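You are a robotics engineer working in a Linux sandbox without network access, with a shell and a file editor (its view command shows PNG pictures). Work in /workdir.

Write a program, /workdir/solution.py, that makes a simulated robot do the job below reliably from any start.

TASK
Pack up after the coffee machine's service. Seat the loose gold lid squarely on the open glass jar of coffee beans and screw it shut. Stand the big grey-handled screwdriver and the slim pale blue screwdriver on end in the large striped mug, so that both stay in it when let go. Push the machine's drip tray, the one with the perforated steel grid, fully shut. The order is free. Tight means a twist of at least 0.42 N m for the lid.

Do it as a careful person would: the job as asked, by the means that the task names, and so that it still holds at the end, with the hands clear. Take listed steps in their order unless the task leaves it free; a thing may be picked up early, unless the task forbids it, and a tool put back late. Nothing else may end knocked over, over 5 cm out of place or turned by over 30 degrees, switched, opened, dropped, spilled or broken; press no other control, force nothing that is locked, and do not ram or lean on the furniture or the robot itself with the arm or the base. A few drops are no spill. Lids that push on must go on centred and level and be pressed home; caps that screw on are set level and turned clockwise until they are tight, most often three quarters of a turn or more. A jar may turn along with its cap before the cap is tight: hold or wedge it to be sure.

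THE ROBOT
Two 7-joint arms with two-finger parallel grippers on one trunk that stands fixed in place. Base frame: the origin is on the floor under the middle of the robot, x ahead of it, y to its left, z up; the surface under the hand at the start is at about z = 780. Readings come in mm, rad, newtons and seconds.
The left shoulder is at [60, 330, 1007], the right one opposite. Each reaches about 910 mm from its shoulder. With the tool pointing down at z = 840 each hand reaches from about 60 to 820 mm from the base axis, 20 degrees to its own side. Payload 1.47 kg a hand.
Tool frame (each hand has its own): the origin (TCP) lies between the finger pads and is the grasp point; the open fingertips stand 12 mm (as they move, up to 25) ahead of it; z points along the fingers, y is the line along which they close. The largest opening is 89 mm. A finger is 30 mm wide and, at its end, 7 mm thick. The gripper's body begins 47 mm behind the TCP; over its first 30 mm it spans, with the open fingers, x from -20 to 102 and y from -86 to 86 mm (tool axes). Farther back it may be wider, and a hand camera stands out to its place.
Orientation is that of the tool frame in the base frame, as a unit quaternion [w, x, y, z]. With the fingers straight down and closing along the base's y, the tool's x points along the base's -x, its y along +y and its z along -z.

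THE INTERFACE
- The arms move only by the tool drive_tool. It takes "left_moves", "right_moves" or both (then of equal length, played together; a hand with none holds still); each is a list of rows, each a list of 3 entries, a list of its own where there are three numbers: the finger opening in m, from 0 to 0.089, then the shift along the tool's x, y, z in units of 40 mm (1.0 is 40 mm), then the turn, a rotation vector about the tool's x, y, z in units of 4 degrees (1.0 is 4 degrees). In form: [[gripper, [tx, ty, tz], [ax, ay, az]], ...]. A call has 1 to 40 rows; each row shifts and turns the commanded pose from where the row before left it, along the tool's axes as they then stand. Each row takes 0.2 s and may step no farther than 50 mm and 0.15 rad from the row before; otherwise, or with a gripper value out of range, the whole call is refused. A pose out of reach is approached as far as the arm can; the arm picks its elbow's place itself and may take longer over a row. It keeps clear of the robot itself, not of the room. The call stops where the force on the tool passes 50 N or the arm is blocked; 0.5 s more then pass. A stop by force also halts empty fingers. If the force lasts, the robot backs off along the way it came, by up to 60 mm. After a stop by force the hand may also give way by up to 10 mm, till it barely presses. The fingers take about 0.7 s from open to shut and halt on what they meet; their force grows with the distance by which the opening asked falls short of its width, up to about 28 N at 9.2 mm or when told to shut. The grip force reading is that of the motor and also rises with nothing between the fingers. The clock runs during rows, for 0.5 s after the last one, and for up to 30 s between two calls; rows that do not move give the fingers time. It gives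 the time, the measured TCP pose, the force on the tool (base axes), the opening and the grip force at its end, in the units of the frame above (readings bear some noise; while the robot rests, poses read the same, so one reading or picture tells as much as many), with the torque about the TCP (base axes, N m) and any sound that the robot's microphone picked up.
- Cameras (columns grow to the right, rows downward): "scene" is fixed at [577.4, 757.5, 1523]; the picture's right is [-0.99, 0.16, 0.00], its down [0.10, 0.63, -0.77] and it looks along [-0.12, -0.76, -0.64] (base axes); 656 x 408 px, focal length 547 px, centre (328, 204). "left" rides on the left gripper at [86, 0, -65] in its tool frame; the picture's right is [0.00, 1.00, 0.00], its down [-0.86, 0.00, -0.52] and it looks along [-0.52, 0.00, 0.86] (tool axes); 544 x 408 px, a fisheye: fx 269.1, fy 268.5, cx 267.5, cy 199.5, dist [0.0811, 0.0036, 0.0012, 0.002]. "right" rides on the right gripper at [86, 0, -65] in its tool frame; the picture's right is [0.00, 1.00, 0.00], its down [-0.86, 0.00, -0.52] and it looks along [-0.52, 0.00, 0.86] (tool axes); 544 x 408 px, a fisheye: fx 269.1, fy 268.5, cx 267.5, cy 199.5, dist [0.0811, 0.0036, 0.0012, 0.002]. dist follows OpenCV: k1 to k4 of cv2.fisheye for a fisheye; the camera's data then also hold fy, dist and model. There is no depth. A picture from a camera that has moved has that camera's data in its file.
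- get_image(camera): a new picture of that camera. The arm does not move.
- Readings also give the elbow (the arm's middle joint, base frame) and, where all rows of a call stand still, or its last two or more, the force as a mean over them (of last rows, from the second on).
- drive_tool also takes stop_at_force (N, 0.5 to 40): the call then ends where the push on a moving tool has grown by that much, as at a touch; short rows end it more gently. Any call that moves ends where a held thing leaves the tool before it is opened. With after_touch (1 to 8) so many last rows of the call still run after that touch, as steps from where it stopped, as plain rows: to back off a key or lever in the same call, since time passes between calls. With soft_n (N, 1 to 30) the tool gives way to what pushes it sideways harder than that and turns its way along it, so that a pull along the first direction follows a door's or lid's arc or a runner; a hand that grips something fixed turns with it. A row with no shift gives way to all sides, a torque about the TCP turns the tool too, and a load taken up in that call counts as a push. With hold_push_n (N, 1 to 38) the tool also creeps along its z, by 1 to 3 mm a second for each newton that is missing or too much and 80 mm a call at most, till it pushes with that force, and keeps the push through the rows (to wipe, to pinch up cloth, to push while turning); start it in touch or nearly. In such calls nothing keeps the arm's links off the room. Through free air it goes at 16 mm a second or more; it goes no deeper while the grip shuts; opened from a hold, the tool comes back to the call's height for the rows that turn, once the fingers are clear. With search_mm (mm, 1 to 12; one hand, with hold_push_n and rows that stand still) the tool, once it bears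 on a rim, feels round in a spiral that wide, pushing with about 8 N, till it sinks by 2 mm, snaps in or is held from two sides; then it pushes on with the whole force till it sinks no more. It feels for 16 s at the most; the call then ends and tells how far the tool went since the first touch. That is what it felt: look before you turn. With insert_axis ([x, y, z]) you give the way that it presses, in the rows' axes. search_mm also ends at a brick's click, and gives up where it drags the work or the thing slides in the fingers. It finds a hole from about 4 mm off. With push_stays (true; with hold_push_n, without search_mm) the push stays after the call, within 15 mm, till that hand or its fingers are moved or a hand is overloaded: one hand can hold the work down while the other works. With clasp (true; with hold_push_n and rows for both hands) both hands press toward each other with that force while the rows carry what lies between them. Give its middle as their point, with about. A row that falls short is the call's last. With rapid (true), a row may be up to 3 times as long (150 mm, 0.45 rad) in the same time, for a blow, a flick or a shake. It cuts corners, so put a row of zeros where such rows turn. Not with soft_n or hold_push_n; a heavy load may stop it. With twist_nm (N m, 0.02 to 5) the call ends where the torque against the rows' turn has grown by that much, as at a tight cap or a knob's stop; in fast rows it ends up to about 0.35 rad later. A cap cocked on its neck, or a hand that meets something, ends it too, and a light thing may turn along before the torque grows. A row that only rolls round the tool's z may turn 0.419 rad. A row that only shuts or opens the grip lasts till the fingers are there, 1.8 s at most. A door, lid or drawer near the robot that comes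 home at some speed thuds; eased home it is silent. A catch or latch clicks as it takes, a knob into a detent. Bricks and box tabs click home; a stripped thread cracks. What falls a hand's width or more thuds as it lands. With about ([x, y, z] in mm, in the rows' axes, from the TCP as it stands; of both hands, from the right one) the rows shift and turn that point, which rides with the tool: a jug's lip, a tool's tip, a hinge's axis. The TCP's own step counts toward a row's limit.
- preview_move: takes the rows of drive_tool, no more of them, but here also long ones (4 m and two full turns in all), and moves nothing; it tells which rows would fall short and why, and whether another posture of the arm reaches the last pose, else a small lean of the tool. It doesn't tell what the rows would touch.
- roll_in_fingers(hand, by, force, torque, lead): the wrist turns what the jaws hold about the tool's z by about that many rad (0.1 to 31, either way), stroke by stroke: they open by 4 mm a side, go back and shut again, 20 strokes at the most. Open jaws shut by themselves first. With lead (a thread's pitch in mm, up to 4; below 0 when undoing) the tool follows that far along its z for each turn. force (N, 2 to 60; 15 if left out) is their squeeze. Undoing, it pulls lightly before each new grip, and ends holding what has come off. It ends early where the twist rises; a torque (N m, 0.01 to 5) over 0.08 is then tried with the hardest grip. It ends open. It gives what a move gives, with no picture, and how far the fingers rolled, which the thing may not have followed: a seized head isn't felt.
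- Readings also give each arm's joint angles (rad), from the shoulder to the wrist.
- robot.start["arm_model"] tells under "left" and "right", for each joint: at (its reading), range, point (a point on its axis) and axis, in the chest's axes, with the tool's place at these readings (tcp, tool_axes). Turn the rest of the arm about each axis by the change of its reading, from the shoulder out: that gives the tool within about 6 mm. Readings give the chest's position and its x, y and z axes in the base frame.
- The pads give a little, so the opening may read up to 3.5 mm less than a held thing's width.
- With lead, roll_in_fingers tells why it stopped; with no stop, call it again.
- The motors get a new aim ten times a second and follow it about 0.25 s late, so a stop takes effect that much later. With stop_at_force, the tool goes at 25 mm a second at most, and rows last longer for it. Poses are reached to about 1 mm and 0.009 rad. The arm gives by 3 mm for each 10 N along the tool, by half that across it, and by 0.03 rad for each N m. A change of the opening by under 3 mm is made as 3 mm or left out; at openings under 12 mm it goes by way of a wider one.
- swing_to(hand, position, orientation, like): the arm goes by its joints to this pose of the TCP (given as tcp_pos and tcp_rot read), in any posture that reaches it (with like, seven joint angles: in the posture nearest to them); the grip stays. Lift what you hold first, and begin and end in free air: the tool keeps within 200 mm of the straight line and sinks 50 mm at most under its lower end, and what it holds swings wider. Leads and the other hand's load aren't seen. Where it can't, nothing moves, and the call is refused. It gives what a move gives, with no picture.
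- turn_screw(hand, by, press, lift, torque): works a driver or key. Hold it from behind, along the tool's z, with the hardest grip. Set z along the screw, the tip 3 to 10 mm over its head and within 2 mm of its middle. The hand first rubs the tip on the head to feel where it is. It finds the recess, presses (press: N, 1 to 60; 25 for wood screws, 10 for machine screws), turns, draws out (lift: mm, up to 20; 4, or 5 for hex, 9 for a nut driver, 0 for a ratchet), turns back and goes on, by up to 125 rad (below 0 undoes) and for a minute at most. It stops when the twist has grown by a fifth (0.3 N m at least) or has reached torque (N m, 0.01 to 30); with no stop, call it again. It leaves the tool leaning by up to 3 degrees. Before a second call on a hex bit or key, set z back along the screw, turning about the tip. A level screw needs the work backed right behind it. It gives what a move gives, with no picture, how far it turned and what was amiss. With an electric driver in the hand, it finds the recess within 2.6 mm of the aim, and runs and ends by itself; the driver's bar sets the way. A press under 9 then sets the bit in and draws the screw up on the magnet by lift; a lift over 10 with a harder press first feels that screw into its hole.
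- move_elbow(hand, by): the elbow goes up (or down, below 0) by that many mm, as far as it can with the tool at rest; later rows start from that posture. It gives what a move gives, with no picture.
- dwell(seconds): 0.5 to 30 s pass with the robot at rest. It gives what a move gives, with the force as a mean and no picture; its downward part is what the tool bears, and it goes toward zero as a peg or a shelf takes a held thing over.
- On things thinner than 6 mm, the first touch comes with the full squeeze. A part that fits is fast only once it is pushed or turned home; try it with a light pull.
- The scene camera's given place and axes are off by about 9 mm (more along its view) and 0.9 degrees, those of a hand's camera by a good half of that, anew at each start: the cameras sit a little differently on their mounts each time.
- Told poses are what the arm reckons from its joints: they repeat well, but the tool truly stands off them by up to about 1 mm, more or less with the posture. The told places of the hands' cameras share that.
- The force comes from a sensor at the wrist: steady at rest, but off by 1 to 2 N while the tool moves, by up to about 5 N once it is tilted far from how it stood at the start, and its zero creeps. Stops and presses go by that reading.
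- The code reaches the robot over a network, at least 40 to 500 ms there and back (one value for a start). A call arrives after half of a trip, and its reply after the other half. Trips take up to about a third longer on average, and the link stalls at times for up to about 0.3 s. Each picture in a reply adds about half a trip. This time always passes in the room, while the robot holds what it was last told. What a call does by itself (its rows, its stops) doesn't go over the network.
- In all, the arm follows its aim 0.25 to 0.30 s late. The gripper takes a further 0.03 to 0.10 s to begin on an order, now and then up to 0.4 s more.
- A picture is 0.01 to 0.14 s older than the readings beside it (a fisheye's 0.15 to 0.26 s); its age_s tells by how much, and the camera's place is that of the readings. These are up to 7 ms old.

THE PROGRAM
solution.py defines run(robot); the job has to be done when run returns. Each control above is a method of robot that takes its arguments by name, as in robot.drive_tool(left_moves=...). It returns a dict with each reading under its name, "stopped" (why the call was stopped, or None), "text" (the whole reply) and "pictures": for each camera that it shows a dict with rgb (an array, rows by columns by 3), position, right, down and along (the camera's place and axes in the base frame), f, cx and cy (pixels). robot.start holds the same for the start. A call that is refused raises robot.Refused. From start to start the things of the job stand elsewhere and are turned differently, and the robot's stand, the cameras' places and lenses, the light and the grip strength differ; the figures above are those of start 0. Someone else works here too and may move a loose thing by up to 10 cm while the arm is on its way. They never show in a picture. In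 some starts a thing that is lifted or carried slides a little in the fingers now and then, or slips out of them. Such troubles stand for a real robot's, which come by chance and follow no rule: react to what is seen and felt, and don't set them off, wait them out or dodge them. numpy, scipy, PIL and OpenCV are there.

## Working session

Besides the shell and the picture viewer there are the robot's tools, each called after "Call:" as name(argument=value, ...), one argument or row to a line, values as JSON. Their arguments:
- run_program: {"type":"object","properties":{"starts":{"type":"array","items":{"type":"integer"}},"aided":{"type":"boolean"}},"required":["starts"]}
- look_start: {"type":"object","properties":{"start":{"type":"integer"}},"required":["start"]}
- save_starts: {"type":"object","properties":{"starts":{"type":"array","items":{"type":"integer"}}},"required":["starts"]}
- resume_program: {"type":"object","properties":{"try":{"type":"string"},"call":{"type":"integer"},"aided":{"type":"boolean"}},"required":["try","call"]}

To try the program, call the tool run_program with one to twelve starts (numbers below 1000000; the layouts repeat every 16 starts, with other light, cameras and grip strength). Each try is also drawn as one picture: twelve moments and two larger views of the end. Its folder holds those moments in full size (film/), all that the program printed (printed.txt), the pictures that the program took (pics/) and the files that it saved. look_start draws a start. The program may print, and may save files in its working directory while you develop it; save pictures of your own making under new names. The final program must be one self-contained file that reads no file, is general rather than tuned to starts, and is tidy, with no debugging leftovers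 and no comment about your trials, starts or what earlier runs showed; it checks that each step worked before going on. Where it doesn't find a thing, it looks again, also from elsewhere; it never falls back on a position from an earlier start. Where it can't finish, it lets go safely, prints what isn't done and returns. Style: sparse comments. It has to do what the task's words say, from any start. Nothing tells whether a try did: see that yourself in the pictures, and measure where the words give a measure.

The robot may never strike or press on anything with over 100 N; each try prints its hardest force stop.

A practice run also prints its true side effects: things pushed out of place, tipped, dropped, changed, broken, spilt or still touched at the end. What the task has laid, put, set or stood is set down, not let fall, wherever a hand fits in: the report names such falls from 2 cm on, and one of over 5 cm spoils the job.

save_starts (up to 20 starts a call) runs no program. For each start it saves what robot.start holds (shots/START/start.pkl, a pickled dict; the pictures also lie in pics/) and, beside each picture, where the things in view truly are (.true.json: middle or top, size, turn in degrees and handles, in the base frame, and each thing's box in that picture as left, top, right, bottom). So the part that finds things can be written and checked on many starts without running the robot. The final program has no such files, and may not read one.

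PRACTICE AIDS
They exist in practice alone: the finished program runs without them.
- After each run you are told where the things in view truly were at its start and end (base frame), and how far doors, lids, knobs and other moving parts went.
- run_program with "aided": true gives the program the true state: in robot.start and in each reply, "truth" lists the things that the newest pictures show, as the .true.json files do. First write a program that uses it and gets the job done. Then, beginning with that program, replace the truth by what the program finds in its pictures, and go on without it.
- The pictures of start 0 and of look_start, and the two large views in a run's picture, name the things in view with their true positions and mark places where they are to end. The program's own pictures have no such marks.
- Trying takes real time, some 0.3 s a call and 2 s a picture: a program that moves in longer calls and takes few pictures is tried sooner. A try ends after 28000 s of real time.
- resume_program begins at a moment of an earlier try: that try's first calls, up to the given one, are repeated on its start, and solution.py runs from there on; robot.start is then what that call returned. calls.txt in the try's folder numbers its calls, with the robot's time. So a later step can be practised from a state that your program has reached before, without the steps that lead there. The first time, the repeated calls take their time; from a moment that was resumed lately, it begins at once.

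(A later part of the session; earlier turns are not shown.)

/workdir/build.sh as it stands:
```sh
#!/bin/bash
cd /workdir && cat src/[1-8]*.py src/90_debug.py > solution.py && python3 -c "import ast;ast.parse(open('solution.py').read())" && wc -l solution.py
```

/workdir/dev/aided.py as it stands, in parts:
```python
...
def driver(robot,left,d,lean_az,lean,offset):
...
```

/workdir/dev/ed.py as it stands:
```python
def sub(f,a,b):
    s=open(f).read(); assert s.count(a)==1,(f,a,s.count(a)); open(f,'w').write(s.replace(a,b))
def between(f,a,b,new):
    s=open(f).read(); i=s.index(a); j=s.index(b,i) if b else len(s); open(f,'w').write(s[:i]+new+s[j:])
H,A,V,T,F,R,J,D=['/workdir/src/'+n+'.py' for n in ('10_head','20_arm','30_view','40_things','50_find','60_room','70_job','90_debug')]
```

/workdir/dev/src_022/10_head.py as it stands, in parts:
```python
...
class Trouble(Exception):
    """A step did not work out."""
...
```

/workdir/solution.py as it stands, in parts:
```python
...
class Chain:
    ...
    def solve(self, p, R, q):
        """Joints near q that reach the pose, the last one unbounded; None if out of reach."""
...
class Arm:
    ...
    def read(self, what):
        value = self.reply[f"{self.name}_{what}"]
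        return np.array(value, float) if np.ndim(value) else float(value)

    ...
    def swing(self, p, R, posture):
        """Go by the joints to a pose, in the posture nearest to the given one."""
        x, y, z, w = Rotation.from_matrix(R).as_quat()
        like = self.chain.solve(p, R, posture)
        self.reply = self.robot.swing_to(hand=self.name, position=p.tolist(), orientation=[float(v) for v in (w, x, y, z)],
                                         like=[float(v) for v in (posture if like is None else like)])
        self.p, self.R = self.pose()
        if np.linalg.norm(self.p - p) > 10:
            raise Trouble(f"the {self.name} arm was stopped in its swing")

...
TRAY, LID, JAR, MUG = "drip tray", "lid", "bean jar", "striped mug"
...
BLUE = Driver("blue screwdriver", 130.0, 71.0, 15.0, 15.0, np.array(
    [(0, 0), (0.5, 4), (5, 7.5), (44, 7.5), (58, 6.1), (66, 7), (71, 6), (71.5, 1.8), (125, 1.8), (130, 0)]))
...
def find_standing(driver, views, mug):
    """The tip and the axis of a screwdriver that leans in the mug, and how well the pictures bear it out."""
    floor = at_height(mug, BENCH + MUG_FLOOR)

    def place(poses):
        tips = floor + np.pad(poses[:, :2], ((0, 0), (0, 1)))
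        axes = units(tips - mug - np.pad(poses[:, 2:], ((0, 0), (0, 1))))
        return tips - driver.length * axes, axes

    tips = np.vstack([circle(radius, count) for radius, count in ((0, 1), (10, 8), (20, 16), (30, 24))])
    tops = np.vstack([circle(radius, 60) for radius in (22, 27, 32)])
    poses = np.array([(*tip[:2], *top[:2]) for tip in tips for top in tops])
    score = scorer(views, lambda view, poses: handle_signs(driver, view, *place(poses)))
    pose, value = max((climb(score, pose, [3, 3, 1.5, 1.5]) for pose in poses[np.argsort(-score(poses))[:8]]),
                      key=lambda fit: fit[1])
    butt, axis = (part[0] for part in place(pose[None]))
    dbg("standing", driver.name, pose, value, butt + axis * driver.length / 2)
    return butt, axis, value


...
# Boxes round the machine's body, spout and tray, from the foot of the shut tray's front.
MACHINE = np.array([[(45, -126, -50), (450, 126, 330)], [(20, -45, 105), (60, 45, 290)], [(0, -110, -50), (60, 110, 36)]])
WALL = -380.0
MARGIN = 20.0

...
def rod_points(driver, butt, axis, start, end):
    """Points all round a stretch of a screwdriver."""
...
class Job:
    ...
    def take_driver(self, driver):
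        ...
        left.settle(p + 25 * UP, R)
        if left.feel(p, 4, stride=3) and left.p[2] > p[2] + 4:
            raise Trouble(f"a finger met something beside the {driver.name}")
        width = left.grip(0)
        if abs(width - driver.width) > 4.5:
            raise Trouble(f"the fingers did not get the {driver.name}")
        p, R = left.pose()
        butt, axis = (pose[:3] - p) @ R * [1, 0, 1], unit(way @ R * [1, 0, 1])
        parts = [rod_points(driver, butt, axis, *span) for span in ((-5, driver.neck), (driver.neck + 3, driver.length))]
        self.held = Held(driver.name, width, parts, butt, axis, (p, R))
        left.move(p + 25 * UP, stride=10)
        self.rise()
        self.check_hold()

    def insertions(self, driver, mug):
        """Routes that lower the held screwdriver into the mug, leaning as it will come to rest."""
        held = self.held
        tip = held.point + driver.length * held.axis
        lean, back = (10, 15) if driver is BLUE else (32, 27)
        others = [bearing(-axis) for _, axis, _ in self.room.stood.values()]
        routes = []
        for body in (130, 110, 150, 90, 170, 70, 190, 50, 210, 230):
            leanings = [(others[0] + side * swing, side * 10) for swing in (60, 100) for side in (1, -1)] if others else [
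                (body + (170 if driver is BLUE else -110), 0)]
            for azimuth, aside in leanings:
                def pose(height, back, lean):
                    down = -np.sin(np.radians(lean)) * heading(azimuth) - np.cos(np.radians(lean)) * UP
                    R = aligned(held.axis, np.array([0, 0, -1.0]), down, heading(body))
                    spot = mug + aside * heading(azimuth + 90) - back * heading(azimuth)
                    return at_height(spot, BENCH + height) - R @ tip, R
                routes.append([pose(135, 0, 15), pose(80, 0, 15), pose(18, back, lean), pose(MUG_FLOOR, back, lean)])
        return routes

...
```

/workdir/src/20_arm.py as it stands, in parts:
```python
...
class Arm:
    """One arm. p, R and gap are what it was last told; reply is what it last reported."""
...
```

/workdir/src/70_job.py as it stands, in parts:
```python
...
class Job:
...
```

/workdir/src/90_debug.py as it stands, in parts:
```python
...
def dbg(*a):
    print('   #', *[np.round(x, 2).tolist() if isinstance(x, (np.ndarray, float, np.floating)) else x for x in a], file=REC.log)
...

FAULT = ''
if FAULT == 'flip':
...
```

Call:
run_program(
  starts=[3,412,210],
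  aided=true,
)

```text
start 3: the program ran to its end; ended at 282 s after 128 calls; force stops 0; side effects: none; picture: runs/023_start3/film.png
truly, at the start (base frame, mm): bean jar middle [416.0, 428.0, 839.0], turned -69.0 degrees; grey screwdriver middle [749.0, 170.0, 791.0], turned -178.0 degrees; striped mug middle [536.0, -9.0, 825.0], turned -149.0 degrees; blue screwdriver middle [638.0, 144.0, 787.0], turned -172.0 degrees; drip tray middle [503.0, -212.0, 805.0], slid to 115.0 (shut 0.0, open 230.0); cup size dial middle [518.0, -124.0, 1056.0], turned to 0.0 degrees (shut 0.0, open 120.0); power key middle [516.0, -178.0, 1053.0], slid to -0.0 (shut 0.0, open 2.0); coffee key middle [515.0, -206.0, 1053.0], slid to -0.0 (shut 0.0, open 2.0); rinse key middle [516.0, -234.0, 1053.0], slid to -0.0 (shut 0.0, open 2.0); aroma dial middle [518.0, -285.0, 1053.0], turned to 0.0 degrees (shut 0.0, open 120.0); coffee spout middle [492.0, -206.0, 927.0], slid to 0.0 (shut 0.0, open 12.0); rail bracket middle [592.0, -268.0, 1057.0], slid to 0.0 (shut 0.0, open 8.0); drip grid middle [410.0, -199.0, 813.0], turned -180.0 degrees; brew unit middle [652.0, -252.0, 945.0], turned -180.0 degrees; grounds box middle [540.0, -224.0, 833.0], turned -180.0 degrees; service door middle [647.0, -301.0, 957.0], turned to 0.0 degrees (shut 0.0, open 100.0)
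truly, at the end (base frame, mm): bean jar middle [414.0, 429.0, 839.0], turned -69.0 degrees; grey screwdriver middle [581.0, 13.0, 873.0], turned 7.0 degrees; striped mug middle [536.0, -9.0, 825.0], turned -149.0 degrees; blue screwdriver middle [556.0, -1.0, 838.0], turned -54.0 degrees; drip tray middle [618.0, -212.0, 805.0], slid to -0.0 (shut 0.0, open 230.0); cup size dial middle [518.0, -124.0, 1056.0], turned to 0.0 degrees (shut 0.0, open 120.0); coffee spout middle [492.0, -206.0, 926.0], slid to 0.1 (shut 0.0, open 12.0); rail bracket middle [592.0, -268.0, 1057.0], slid to -0.0 (shut 0.0, open 8.0); flat brush middle [609.0, 74.0, 784.0], turned -170.0 degrees; coffee machine middle [694.0, -198.0, 942.0], turned 180.0 degrees; drip grid middle [525.0, -199.0, 813.0], turned 180.0 degrees; old outlet valve middle [746.0, 16.0, 798.0], turned 180.0 degrees; brew unit middle [652.0, -252.0, 945.0], turned -180.0 degrees; torch switch middle [613.0, 286.0, 816.0], slid to -0.0 (shut 0.0, open 6.0); syringe middle [783.0, 117.0, 788.0], turned -41.0 degrees; service door middle [647.0, -301.0, 957.0], turned to 0.0 degrees (shut 0.0, open 100.0)
truly, parts that move: drip tray slides from 0 (shut) to 230 (open) mm: 115 at the start, -0 to 115 on the way, -0 at the end; cup size dial turns from 0 (shut) to 120 (open) degrees: 0 at the start, 0 to 0 on the way, 0 at the end; power key slides from 0 (shut) to 2 (open) mm: -0 at the start, -0 to -0 on the way, -0 at the end; coffee key slides from 0 (shut) to 2 (open) mm: -0 at the start, -0 to -0 on the way, -0 at the end; rinse key slides from 0 (shut) to 2 (open) mm: -0 at the start, -0 to -0 on the way, -0 at the end; aroma dial turns from 0 (shut) to 120 (open) degrees: 0 at the start, 0 to 0 on the way,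 0 at the end; coffee spout slides from 0 (shut) to 12 (open) mm: 0 at the start, 0 to 0.1 on the way, 0.1 at the end; rail bracket slides from 0 (shut) to 8 (open) mm: 0 at the start, 0 to 0 on the way, -0 at the end
all done
cpu 14.7

start 412: the program ran to its end; ended at 236 s after 127 calls; force stops 0; side effects: none; picture: runs/023_start412/film.png
truly, at the start (base frame, mm): bean jar middle [444.0, 348.0, 839.0], turned 91.0 degrees; grey screwdriver middle [799.0, 170.0, 791.0], turned -178.0 degrees; striped mug middle [586.0, -9.0, 825.0], turned -149.0 degrees; blue screwdriver middle [688.0, 144.0, 787.0], turned -172.0 degrees; drip tray middle [553.0, -212.0, 805.0], slid to 115.0 (shut 0.0, open 230.0); cup size dial middle [568.0, -124.0, 1056.0], turned to 0.0 degrees (shut 0.0, open 120.0); power key middle [566.0, -178.0, 1053.0], slid to -0.0 (shut 0.0, open 2.0); coffee key middle [565.0, -206.0, 1053.0], slid to -0.0 (shut 0.0, open 2.0); rinse key middle [566.0, -234.0, 1053.0], slid to -0.0 (shut 0.0, open 2.0); aroma dial middle [568.0, -285.0, 1053.0], turned to 0.0 degrees (shut 0.0, open 120.0); coffee spout middle [542.0, -206.0, 927.0], slid to 0.0 (shut 0.0, open 12.0); rail bracket middle [642.0, -268.0, 1057.0], slid to 0.0 (shut 0.0, open 8.0); drip grid middle [460.0, -199.0, 813.0], turned -180.0 degrees; lid middle [380.0, 170.0, 787.0], turned -180.0 degrees; brew unit middle [702.0, -252.0, 945.0], turned -180.0 degrees; grounds box middle [590.0, -224.0, 833.0], turned -180.0 degrees
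truly, at the end (base frame, mm): bean jar middle [443.0, 349.0, 839.0], turned 91.0 degrees; grey screwdriver middle [632.0, 11.0, 873.0], turned 2.0 degrees; striped mug middle [586.0, -9.0, 825.0], turned -149.0 degrees; blue screwdriver middle [606.0, -2.0, 838.0], turned -62.0 degrees; drip tray middle [668.0, -212.0, 805.0], slid to -0.0 (shut 0.0, open 230.0); cup size dial middle [568.0, -124.0, 1056.0], turned to 0.0 degrees (shut 0.0, open 120.0); coffee spout middle [542.0, -206.0, 926.0], slid to 0.1 (shut 0.0, open 12.0); flat brush middle [659.0, 74.0, 784.0], turned -170.0 degrees; coffee machine middle [744.0, -198.0, 942.0], turned 180.0 degrees; rail bracket middle [642.0, -268.0, 1057.0], slid to -0.0 (shut 0.0, open 8.0); old outlet valve middle [796.0, 16.0, 798.0], turned 180.0 degrees; brew unit middle [702.0, -252.0, 945.0], turned -180.0 degrees; drip grid middle [575.0, -199.0, 813.0], turned 180.0 degrees; torch switch middle [663.0, 286.0, 816.0], slid to -0.0 (shut 0.0, open 6.0); syringe middle [833.0, 117.0, 788.0], turned -41.0 degrees; service door middle [697.0, -301.0, 957.0], turned to 0.0 degrees (shut 0.0, open 100.0)
truly, parts that move: drip tray slides from 0 (shut) to 230 (open) mm: 115 at the start, -0 to 115 on the way, -0 at the end; cup size dial turns from 0 (shut) to 120 (open) degrees: 0 at the start, 0 to 0 on the way, 0 at the end; power key slides from 0 (shut) to 2 (open) mm: -0 at the start, -0 to -0 on the way, -0 at the end; coffee key slides from 0 (shut) to 2 (open) mm: -0 at the start, -0 to -0 on the way, -0 at the end; rinse key slides from 0 (shut) to 2 (open) mm: -0 at the start, -0 to -0 on the way, -0 at the end; aroma dial turns from 0 (shut) to 120 (open) degrees: 0 at the start, 0 to 0 on the way, 0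 at the end; coffee spout slides from 0 (shut) to 12 (open) mm: 0 at the start, 0 to 0.1 on the way, 0.1 at the end; rail bracket slides from 0 (shut) to 8 (open) mm: 0 at the start, 0 to 0 on the way, -0 at the end
all done
cpu 15.5

start 210: the program ran to its end; ended at 241 s after 125 calls; force stops 0; side effects: none; picture: runs/023_start210/film.png
truly, at the start (base frame, mm): bean jar middle [473.0, 342.0, 839.0], turned -176.0 degrees; grey screwdriver middle [799.0, 120.0, 791.0], turned -178.0 degrees; striped mug middle [586.0, -59.0, 825.0], turned -149.0 degrees; blue screwdriver middle [688.0, 94.0, 787.0], turned -172.0 degrees; drip tray middle [553.0, -263.0, 805.0], slid to 115.0 (shut 0.0, open 230.0); cup size dial middle [568.0, -175.0, 1056.0], turned to 0.0 degrees (shut 0.0, open 120.0); power key middle [566.0, -228.0, 1053.0], slid to -0.0 (shut 0.0, open 2.0); coffee key middle [565.0, -256.0, 1053.0], slid to -0.0 (shut 0.0, open 2.0); rinse key middle [566.0, -284.0, 1053.0], slid to -0.0 (shut 0.0, open 2.0); coffee spout middle [542.0, -256.0, 927.0], slid to 0.0 (shut 0.0, open 12.0); aroma dial middle [568.0, -335.0, 1053.0], turned to 0.0 degrees (shut 0.0, open 120.0); lid middle [380.0, 120.0, 787.0], turned 180.0 degrees; rail bracket middle [641.0, -318.0, 1057.0], slid to 0.0 (shut 0.0, open 8.0); drip grid middle [460.0, -249.0, 813.0], turned 180.0 degrees; pocket torch middle [672.0, 239.0, 797.0], turned 20.0 degrees; grounds box middle [590.0, -274.0, 833.0], turned 180.0 degrees
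truly, at the end (base frame, mm): bean jar middle [471.0, 343.0, 839.0], turned -177.0 degrees; grey screwdriver middle [630.0, -34.0, 874.0], turned 8.0 degrees; striped mug middle [586.0, -59.0, 825.0], turned -149.0 degrees; blue screwdriver middle [608.0, -48.0, 838.0], turned -51.0 degrees; drip tray middle [668.0, -263.0, 805.0], slid to -0.0 (shut 0.0, open 230.0); cup size dial middle [568.0, -175.0, 1056.0], turned to 0.0 degrees (shut 0.0, open 120.0); coffee spout middle [542.0, -256.0, 926.0], slid to 0.1 (shut 0.0, open 12.0); flat brush middle [659.0, 23.0, 784.0], turned -170.0 degrees; rail bracket middle [641.0, -318.0, 1057.0], slid to 0.0 (shut 0.0, open 8.0); coffee machine middle [744.0, -249.0, 942.0], turned 180.0 degrees; old outlet valve middle [796.0, -34.0, 798.0], turned 180.0 degrees; brew unit middle [702.0, -302.0, 945.0], turned 180.0 degrees; torch switch middle [663.0, 235.0, 816.0], slid to -0.0 (shut 0.0, open 6.0); drip grid middle [574.0, -249.0, 813.0], turned 180.0 degrees; pocket torch middle [672.0, 239.0, 797.0], turned 20.0 degrees; syringe middle [833.0, 67.0, 788.0], turned -41.0 degrees
truly, parts that move: drip tray slides from 0 (shut) to 230 (open) mm: 115 at the start, -0 to 115 on the way, -0 at the end; cup size dial turns from 0 (shut) to 120 (open) degrees: 0 at the start, 0 to 0 on the way, 0 at the end; power key slides from 0 (shut) to 2 (open) mm: -0 at the start, -0 to -0 on the way, -0 at the end; coffee key slides from 0 (shut) to 2 (open) mm: -0 at the start, -0 to -0 on the way, -0 at the end; rinse key slides from 0 (shut) to 2 (open) mm: -0 at the start, -0 to -0 on the way, -0 at the end; coffee spout slides from 0 (shut) to 12 (open) mm: 0 at the start, 0 to 0.1 on the way, 0.1 at the end; aroma dial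 turns from 0 (shut) to 120 (open) degrees: 0 at the start, 0 to 0 on the way, 0 at the end; rail bracket slides from 0 (shut) to 8 (open) mm: 0 at the start, 0 to 0 on the way, 0 at the end
all done
cpu 14.6
```

```bash
cd /workdir && python3 dev/sm.py 023; grep -n "lid_in_hand" -A2 runs/023_start3/log.txt | grep "held\|fit"
```

```text
== 023_start210 surveys 1 cal [' 0.26 1325']
   lid:.96,1.0,1.0,.91,.9 jar:.71,.81 mug:.84,.83,.77,.79,.68 tray:1.0,.96 blue:.86,.81,.88 grey:.82,.84,.84
   seat ['-0.39'] turn ['262.48 0.65'] floor ['3.0', '4.68'] stand ['0.69', '0.74', '0.61']
== 023_start3 surveys 1 cal [' 0.24 1356']
   lid:.98,1.0,1.0,.97,.97 jar:.58,.91 mug:.83,.84,.75,.79,.68 tray:.97,.91 blue:.9,.8,.9 grey:.79,.85,.85
   seat ['-0.4'] turn ['261.8 0.64'] floor ['2.73', '3.79'] stand ['0.72', '0.71', '0.66']
   slide lid [[-0.2, -0.2, 12.7], [0.3, -0.5, 7.0], [0.3, -0.5, 7.0], [0.3, 0.4, 6.2]]
== 023_start412 surveys 1 cal [' 0.51 1200']
   lid:.99,1.0,1.0,.98,.98 jar:.76,.77 mug:.85,.83,.78,.81,.7 tray:.98,.97 blue:.91,.87,.87 grey:.85,.9,.9
   seat ['-0.47'] turn ['262.68 0.63'] floor ['1.18', '2.96'] stand ['0.71', '0.78', '0.65']
56-   @ held lid [0.3, -0.5, 7.0] at [447.0, 389.0, 947.0] -179.0 0
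57-   # lid fit [-1.05, 0.0, -5.55, 0.0, -0.6] 0.64 [448.13, 388.17, 953.85] [-0.0, 0.01, 1.0]
62-   @ held lid [0.3, 0.4, 6.2] at [415.0, 429.0, 897.0] -179.0 0
63-   # lid fit [0.6, 0.0, -1.05, 0.0, 0.0] 0.73 [415.05, 428.13, 904.1] [-0.01, 0.01, 1.0]
```

```bash
cd /workdir && cat >> src/90_debug.py <<'E'

if FAULT == 'afresh':
    N = dict(lid=2, mug=0, tray=1)
    _lih = Job.lid_in_hand
    def lih(s):
        top, score = _lih(s); N['lid'] -= 1
        return top, (score if N['lid'] < 0 else 0.1)
    Job.lid_in_hand = lih
    _mip = mug_in_place
    def mug_in_place(view, mug):
        N['mug'] += 1
        return _mip(view, mug) and N['mug'] not in (1, 2, 4, 5)
    _feel = Arm.feel
    def feel(s, *a, **k):
        r = _feel(s, *a, **k)
        if s.name == 'right' and N['tray'] and not r:
            N['tray'] = 0; raise Trouble('fake')
        return r
    Arm.feel = feel
E
sed -i "s/^FAULT = ''/FAULT = 'afresh'/" src/90_debug.py && ./build.sh
```

```text
1611 solution.py
```

Call:
run_program(
  starts=[5,14],
  aided=true,
)

```text
start 5: the program ran to its end; ended at 672 s after 293 calls; force stops 0; side effects: none; picture: runs/024_start5/film.png
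truly, at the start (base frame, mm): bean jar middle [307.0, 271.0, 839.0], turned -162.0 degrees; grey screwdriver middle [799.0, 170.0, 791.0], turned -178.0 degrees; striped mug middle [586.0, -9.0, 825.0], turned -149.0 degrees; blue screwdriver middle [688.0, 144.0, 787.0], turned -172.0 degrees; drip tray middle [553.0, -213.0, 805.0], slid to 115.0 (shut 0.0, open 230.0); cup size dial middle [568.0, -125.0, 1056.0], turned to 0.0 degrees (shut 0.0, open 120.0); power key middle [566.0, -178.0, 1053.0], slid to -0.0 (shut 0.0, open 2.0); coffee key middle [565.0, -206.0, 1053.0], slid to -0.0 (shut 0.0, open 2.0); rinse key middle [566.0, -234.0, 1053.0], slid to -0.0 (shut 0.0, open 2.0); coffee spout middle [542.0, -206.0, 927.0], slid to 0.0 (shut 0.0, open 12.0); aroma dial middle [568.0, -285.0, 1053.0], turned to 0.0 degrees (shut 0.0, open 120.0); rail bracket middle [641.0, -268.0, 1057.0], slid to 0.0 (shut 0.0, open 8.0); brew unit middle [702.0, -252.0, 945.0], turned 180.0 degrees; coffee machine middle [744.0, -199.0, 942.0], turned 180.0 degrees; service door middle [697.0, -301.0, 957.0], turned to 0.0 degrees (shut 0.0, open 100.0); drip grid middle [460.0, -199.0, 813.0], turned 180.0 degrees
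truly, at the end (base frame, mm): bean jar middle [304.0, 271.0, 839.0], turned -162.0 degrees; grey screwdriver middle [630.0, 17.0, 872.0], turned 19.0 degrees; striped mug middle [587.0, -9.0, 825.0], turned -151.0 degrees; blue screwdriver middle [616.0, 3.0, 840.0], turned -62.0 degrees; drip tray middle [668.0, -213.0, 805.0], slid to -0.0 (shut 0.0, open 230.0); cup size dial middle [568.0, -125.0, 1056.0], turned to 0.0 degrees (shut 0.0, open 120.0); power key middle [566.0, -178.0, 1053.0], slid to -0.0 (shut 0.0, open 2.0); coffee key middle [565.0, -206.0, 1053.0], slid to -0.0 (shut 0.0, open 2.0); rinse key middle [566.0, -234.0, 1053.0], slid to -0.0 (shut 0.0, open 2.0); coffee spout middle [542.0, -206.0, 926.0], slid to 0.1 (shut 0.0, open 12.0); aroma dial middle [568.0, -285.0, 1053.0], turned to 0.0 degrees (shut 0.0, open 120.0); flat brush middle [659.0, 73.0, 784.0], turned -170.0 degrees; coffee machine middle [744.0, -199.0, 942.0], turned 180.0 degrees; old outlet valve middle [796.0, 16.0, 798.0], turned 180.0 degrees; brew unit middle [702.0, -252.0, 945.0], turned 180.0 degrees; drip grid middle [574.0, -199.0, 813.0], turned 180.0 degrees
truly, parts that move: drip tray slides from 0 (shut) to 230 (open) mm: 115 at the start, -0 to 115 on the way, -0 at the end; cup size dial turns from 0 (shut) to 120 (open) degrees: 0 at the start, 0 to 0 on the way, 0 at the end; power key slides from 0 (shut) to 2 (open) mm: -0 at the start, -0 to -0 on the way, -0 at the end; coffee key slides from 0 (shut) to 2 (open) mm: -0 at the start, -0 to -0 on the way, -0 at the end; rinse key slides from 0 (shut) to 2 (open) mm: -0 at the start, -0 to -0 on the way, -0 at the end; coffee spout slides from 0 (shut) to 12 (open) mm: 0 at the start, 0 to 0.1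 on the way, 0.1 at the end; aroma dial turns from 0 (shut) to 120 (open) degrees: 0 at the start, 0 to 0 on the way, 0 at the end; rail bracket slides from 0 (shut) to 8 (open) mm: 0 at the start, 0 to 0 on the way, 0 at the end
setback: fake
setback: the lid slid too far in the fingers
setback: the lid slid too far in the fingers
setback: the mug is no longer where it was
setback: the mug is no longer where it was
setback: the mug is no longer where it was
setback: the mug is no longer where it was
all done
cpu 33.5

start 14: the program ran to its end; ended at 568 s after 284 calls; force stops 0; side effects: none; picture: runs/024_start14/film.png
truly, at the start (base frame, mm): bean jar middle [428.0, 345.0, 839.0], turned -56.0 degrees; grey screwdriver middle [799.0, 120.0, 791.0], turned -178.0 degrees; striped mug middle [586.0, -59.0, 825.0], turned -149.0 degrees; blue screwdriver middle [688.0, 94.0, 787.0], turned -172.0 degrees; drip tray middle [553.0, -262.0, 805.0], slid to 115.0 (shut 0.0, open 230.0); cup size dial middle [568.0, -174.0, 1056.0], turned to 0.0 degrees (shut 0.0, open 120.0); power key middle [566.0, -228.0, 1053.0], slid to -0.0 (shut 0.0, open 2.0); coffee key middle [565.0, -256.0, 1053.0], slid to -0.0 (shut 0.0, open 2.0); rinse key middle [566.0, -284.0, 1053.0], slid to -0.0 (shut 0.0, open 2.0); aroma dial middle [568.0, -335.0, 1053.0], turned to 0.0 degrees (shut 0.0, open 120.0); coffee spout middle [542.0, -256.0, 927.0], slid to 0.0 (shut 0.0, open 12.0); lid middle [380.0, 120.0, 787.0], turned -180.0 degrees; rail bracket middle [642.0, -318.0, 1057.0], slid to 0.0 (shut 0.0, open 8.0); drip grid middle [460.0, -249.0, 813.0], turned -180.0 degrees; grounds box middle [590.0, -274.0, 833.0], turned -180.0 degrees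; brew unit middle [702.0, -302.0, 945.0], turned -180.0 degrees
truly, at the end (base frame, mm): bean jar middle [427.0, 346.0, 839.0], turned -56.0 degrees; grey screwdriver middle [631.0, -35.0, 873.0], turned 10.0 degrees; striped mug middle [586.0, -59.0, 825.0], turned -151.0 degrees; blue screwdriver middle [607.0, -51.0, 838.0], turned -55.0 degrees; drip tray middle [668.0, -262.0, 805.0], slid to -0.0 (shut 0.0, open 230.0); cup size dial middle [568.0, -174.0, 1056.0], turned to 0.0 degrees (shut 0.0, open 120.0); power key middle [566.0, -228.0, 1053.0], slid to -0.0 (shut 0.0, open 2.0); coffee key middle [565.0, -256.0, 1053.0], slid to -0.0 (shut 0.0, open 2.0); coffee spout middle [542.0, -256.0, 926.0], slid to 0.1 (shut 0.0, open 12.0); flat brush middle [659.0, 24.0, 784.0], turned -170.0 degrees; rail bracket middle [642.0, -318.0, 1057.0], slid to -0.0 (shut 0.0, open 8.0); coffee machine middle [744.0, -248.0, 942.0], turned 180.0 degrees; old outlet valve middle [796.0, -34.0, 798.0], turned 180.0 degrees; brew unit middle [702.0, -302.0, 945.0], turned -180.0 degrees; torch switch middle [663.0, 236.0, 816.0], slid to -0.0 (shut 0.0, open 6.0); drip grid middle [575.0, -249.0, 813.0], turned 180.0 degrees
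truly, parts that move: drip tray slides from 0 (shut) to 230 (open) mm: 115 at the start, -0 to 115 on the way, -0 at the end; cup size dial turns from 0 (shut) to 120 (open) degrees: 0 at the start, 0 to 0 on the way, 0 at the end; power key slides from 0 (shut) to 2 (open) mm: -0 at the start, -0 to -0 on the way, -0 at the end; coffee key slides from 0 (shut) to 2 (open) mm: -0 at the start, -0 to -0 on the way, -0 at the end; rinse key slides from 0 (shut) to 2 (open) mm: -0 at the start, -0 to -0 on the way, -0 at the end; aroma dial turns from 0 (shut) to 120 (open) degrees: 0 at the start, 0 to 0 on the way, 0 at the end; coffee spout slides from 0 (shut) to 12 (open) mm: 0 at the start, 0 to 0.1 on the way, 0.1 at the end; rail bracket slides from 0 (shut) to 8 (open) mm: 0 at the start, 0 to 0 on the way, -0 at the end
setback: fake
setback: the lid slid too far in the fingers
setback: the lid slid too far in the fingers
setback: the mug is no longer where it was
setback: the mug is no longer where it was
setback: the mug is no longer where it was
setback: the mug is no longer where it was
all done
cpu 31.9
```

```bash
cd /workdir && sed -i "s/^FAULT = 'afresh'/FAULT = ''/" src/90_debug.py && cat > final.sh <<'E'
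#!/bin/bash
cd /workdir && cat src/[1-8]*.py | grep -v '^ *dbg(' | python3 -c "import sys; sys.stdout.write(sys.stdin.read().rstrip()+'\n')" > solution.py && python3 -c "import ast;ast.parse(open('solution.py').read())" && wc -l solution.py
E
chmod +x final.sh && ./final.sh && grep -n "dbg\|open(\|pickle\|truth" solution.py; awk 'length>120 {print FILENAME": "FNR": "length}' solution.py; python3 - <<'E'
import ast,re,collections
s=open('/workdir/solution.py').read(); t=ast.parse(s)
words=collections.Counter(re.findall(r'[A-Za-z_]\w*',s))
for n in ast.walk(t):
    if isinstance(n,(ast.FunctionDef,ast.ClassDef)) and words[n.name]<2: print('unused def',n.name)
for n in t.body:
    if isinstance(n,ast.Assign):
        for x in ast.walk(n):
            if isinstance(x,ast.Name) and isinstance(x.ctx,ast.Store) and words[x.id]<2: print('unused const',x.id)
for f in ast.walk(t):
    if isinstance(f,ast.FunctionDef):
        st={x.id for x in ast.walk(f) if isinstance(x,ast.Name) and isinstance(x.ctx,ast.Store)}|{a.arg for a in f.args.args}
        ld={x.id for x in ast.walk(f) if isinstance(x,ast.Name) and isinstance(x.ctx,ast.Load)}
        if st-ld-{'_','self'}: print(f.name,st-ld)
E
grep -n "FINDERS\[" solution.py; grep -n "TRAY" solution.py; python3 -m pyflakes solution.py 2>&1 | head -3
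```

```text
1481 solution.py
solution.py: 186: 123
solution.py: 737: 122
solution.py: 1321: 121
solution.py: 1335: 122
923:                    pose = FINDERS[name](views[3:] + views[:3], (540, 210), 340)
944:            pose = FINDERS[name]([self.look(self.left)], expected, 130)
957:        pose = FINDERS[name]([self.look(self.left)], expected, 16)
1421:            mug = FINDERS[MUG](views, room.seen[MUG], 130)
405:TRAY, LID, JAR, MUG = "drip tray", "lid", "bean jar", "striped mug"
683:    TRAY: find_tray,
python3.13: No module named pyflakes
```

```bash
cd /workdir/dev && cat > e31.py <<'E'
from ed import *
sub(T,'TRAY, LID, JAR, MUG = "drip tray", "lid", "bean jar", "striped mug"','LID, JAR, MUG = "lid", "bean jar", "striped mug"')
sub(F,'    TRAY: find_tray,\n','')
sub(A,'''        like = self.chain.solve(p, R, posture)
        self.reply = self.robot.swing_to(hand=self.name, position=p.tolist(), orientation=[float(v) for v in (w, x, y, z)],
                                         like=[float(v) for v in (posture if like is None else like)])
''','''        like = self.chain.solve(p, R, posture)
        self.reply = self.robot.swing_to(hand=self.name, position=p.tolist(),
                                         orientation=[float(v) for v in (w, x, y, z)],
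                                         like=[float(v) for v in (posture if like is None else like)])
''')
sub(R,'''MACHINE = np.array([[(45, -126, -50), (450, 126, 330)], [(20, -45, 105), (60, 45, 290)], [(0, -110, -50), (60, 110, 36)]])''',
'''MACHINE = np.array([[(45, -126, -50), (450, 126, 330)],
                    [(20, -45, 105), (60, 45, 290)],
                    [(0, -110, -50), (60, 110, 36)]])''')
sub(J,'''        parts = [rod_points(driver, butt, axis, *span) for span in ((-5, driver.neck), (driver.neck + 3, driver.length))]
''','''        parts = [rod_points(driver, butt, axis, -5, driver.neck),
                 rod_points(driver, butt, axis, driver.neck + 3, driver.length)]
''')
sub(J,'''            leanings = [(others[0] + side * swing, side * 10) for swing in (60, 100) for side in (1, -1)] if others else [
                (body + (170 if driver is BLUE else -110), 0)]
''','''            if others:
                leanings = [(others[0] + side * swing, side * 10) for swing in (60, 100) for side in (1, -1)]
            else:
                leanings = [(body + (170 if driver is BLUE else -110), 0)]
''')
sub(F,'''"""The tip and the axis of a screwdriver that leans''','''"""The butt and the axis of a screwdriver that leans''')
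E
python3 e31.py && cd .. && ./final.sh && awk 'length>120 {print FILENAME": "FNR": "length}' solution.py; cp solution.py dev/final_v1.py; md5sum solution.py
```

```text
1486 solution.py
a6940c805cfa13f9bf386c1b5712f55e  solution.py
```

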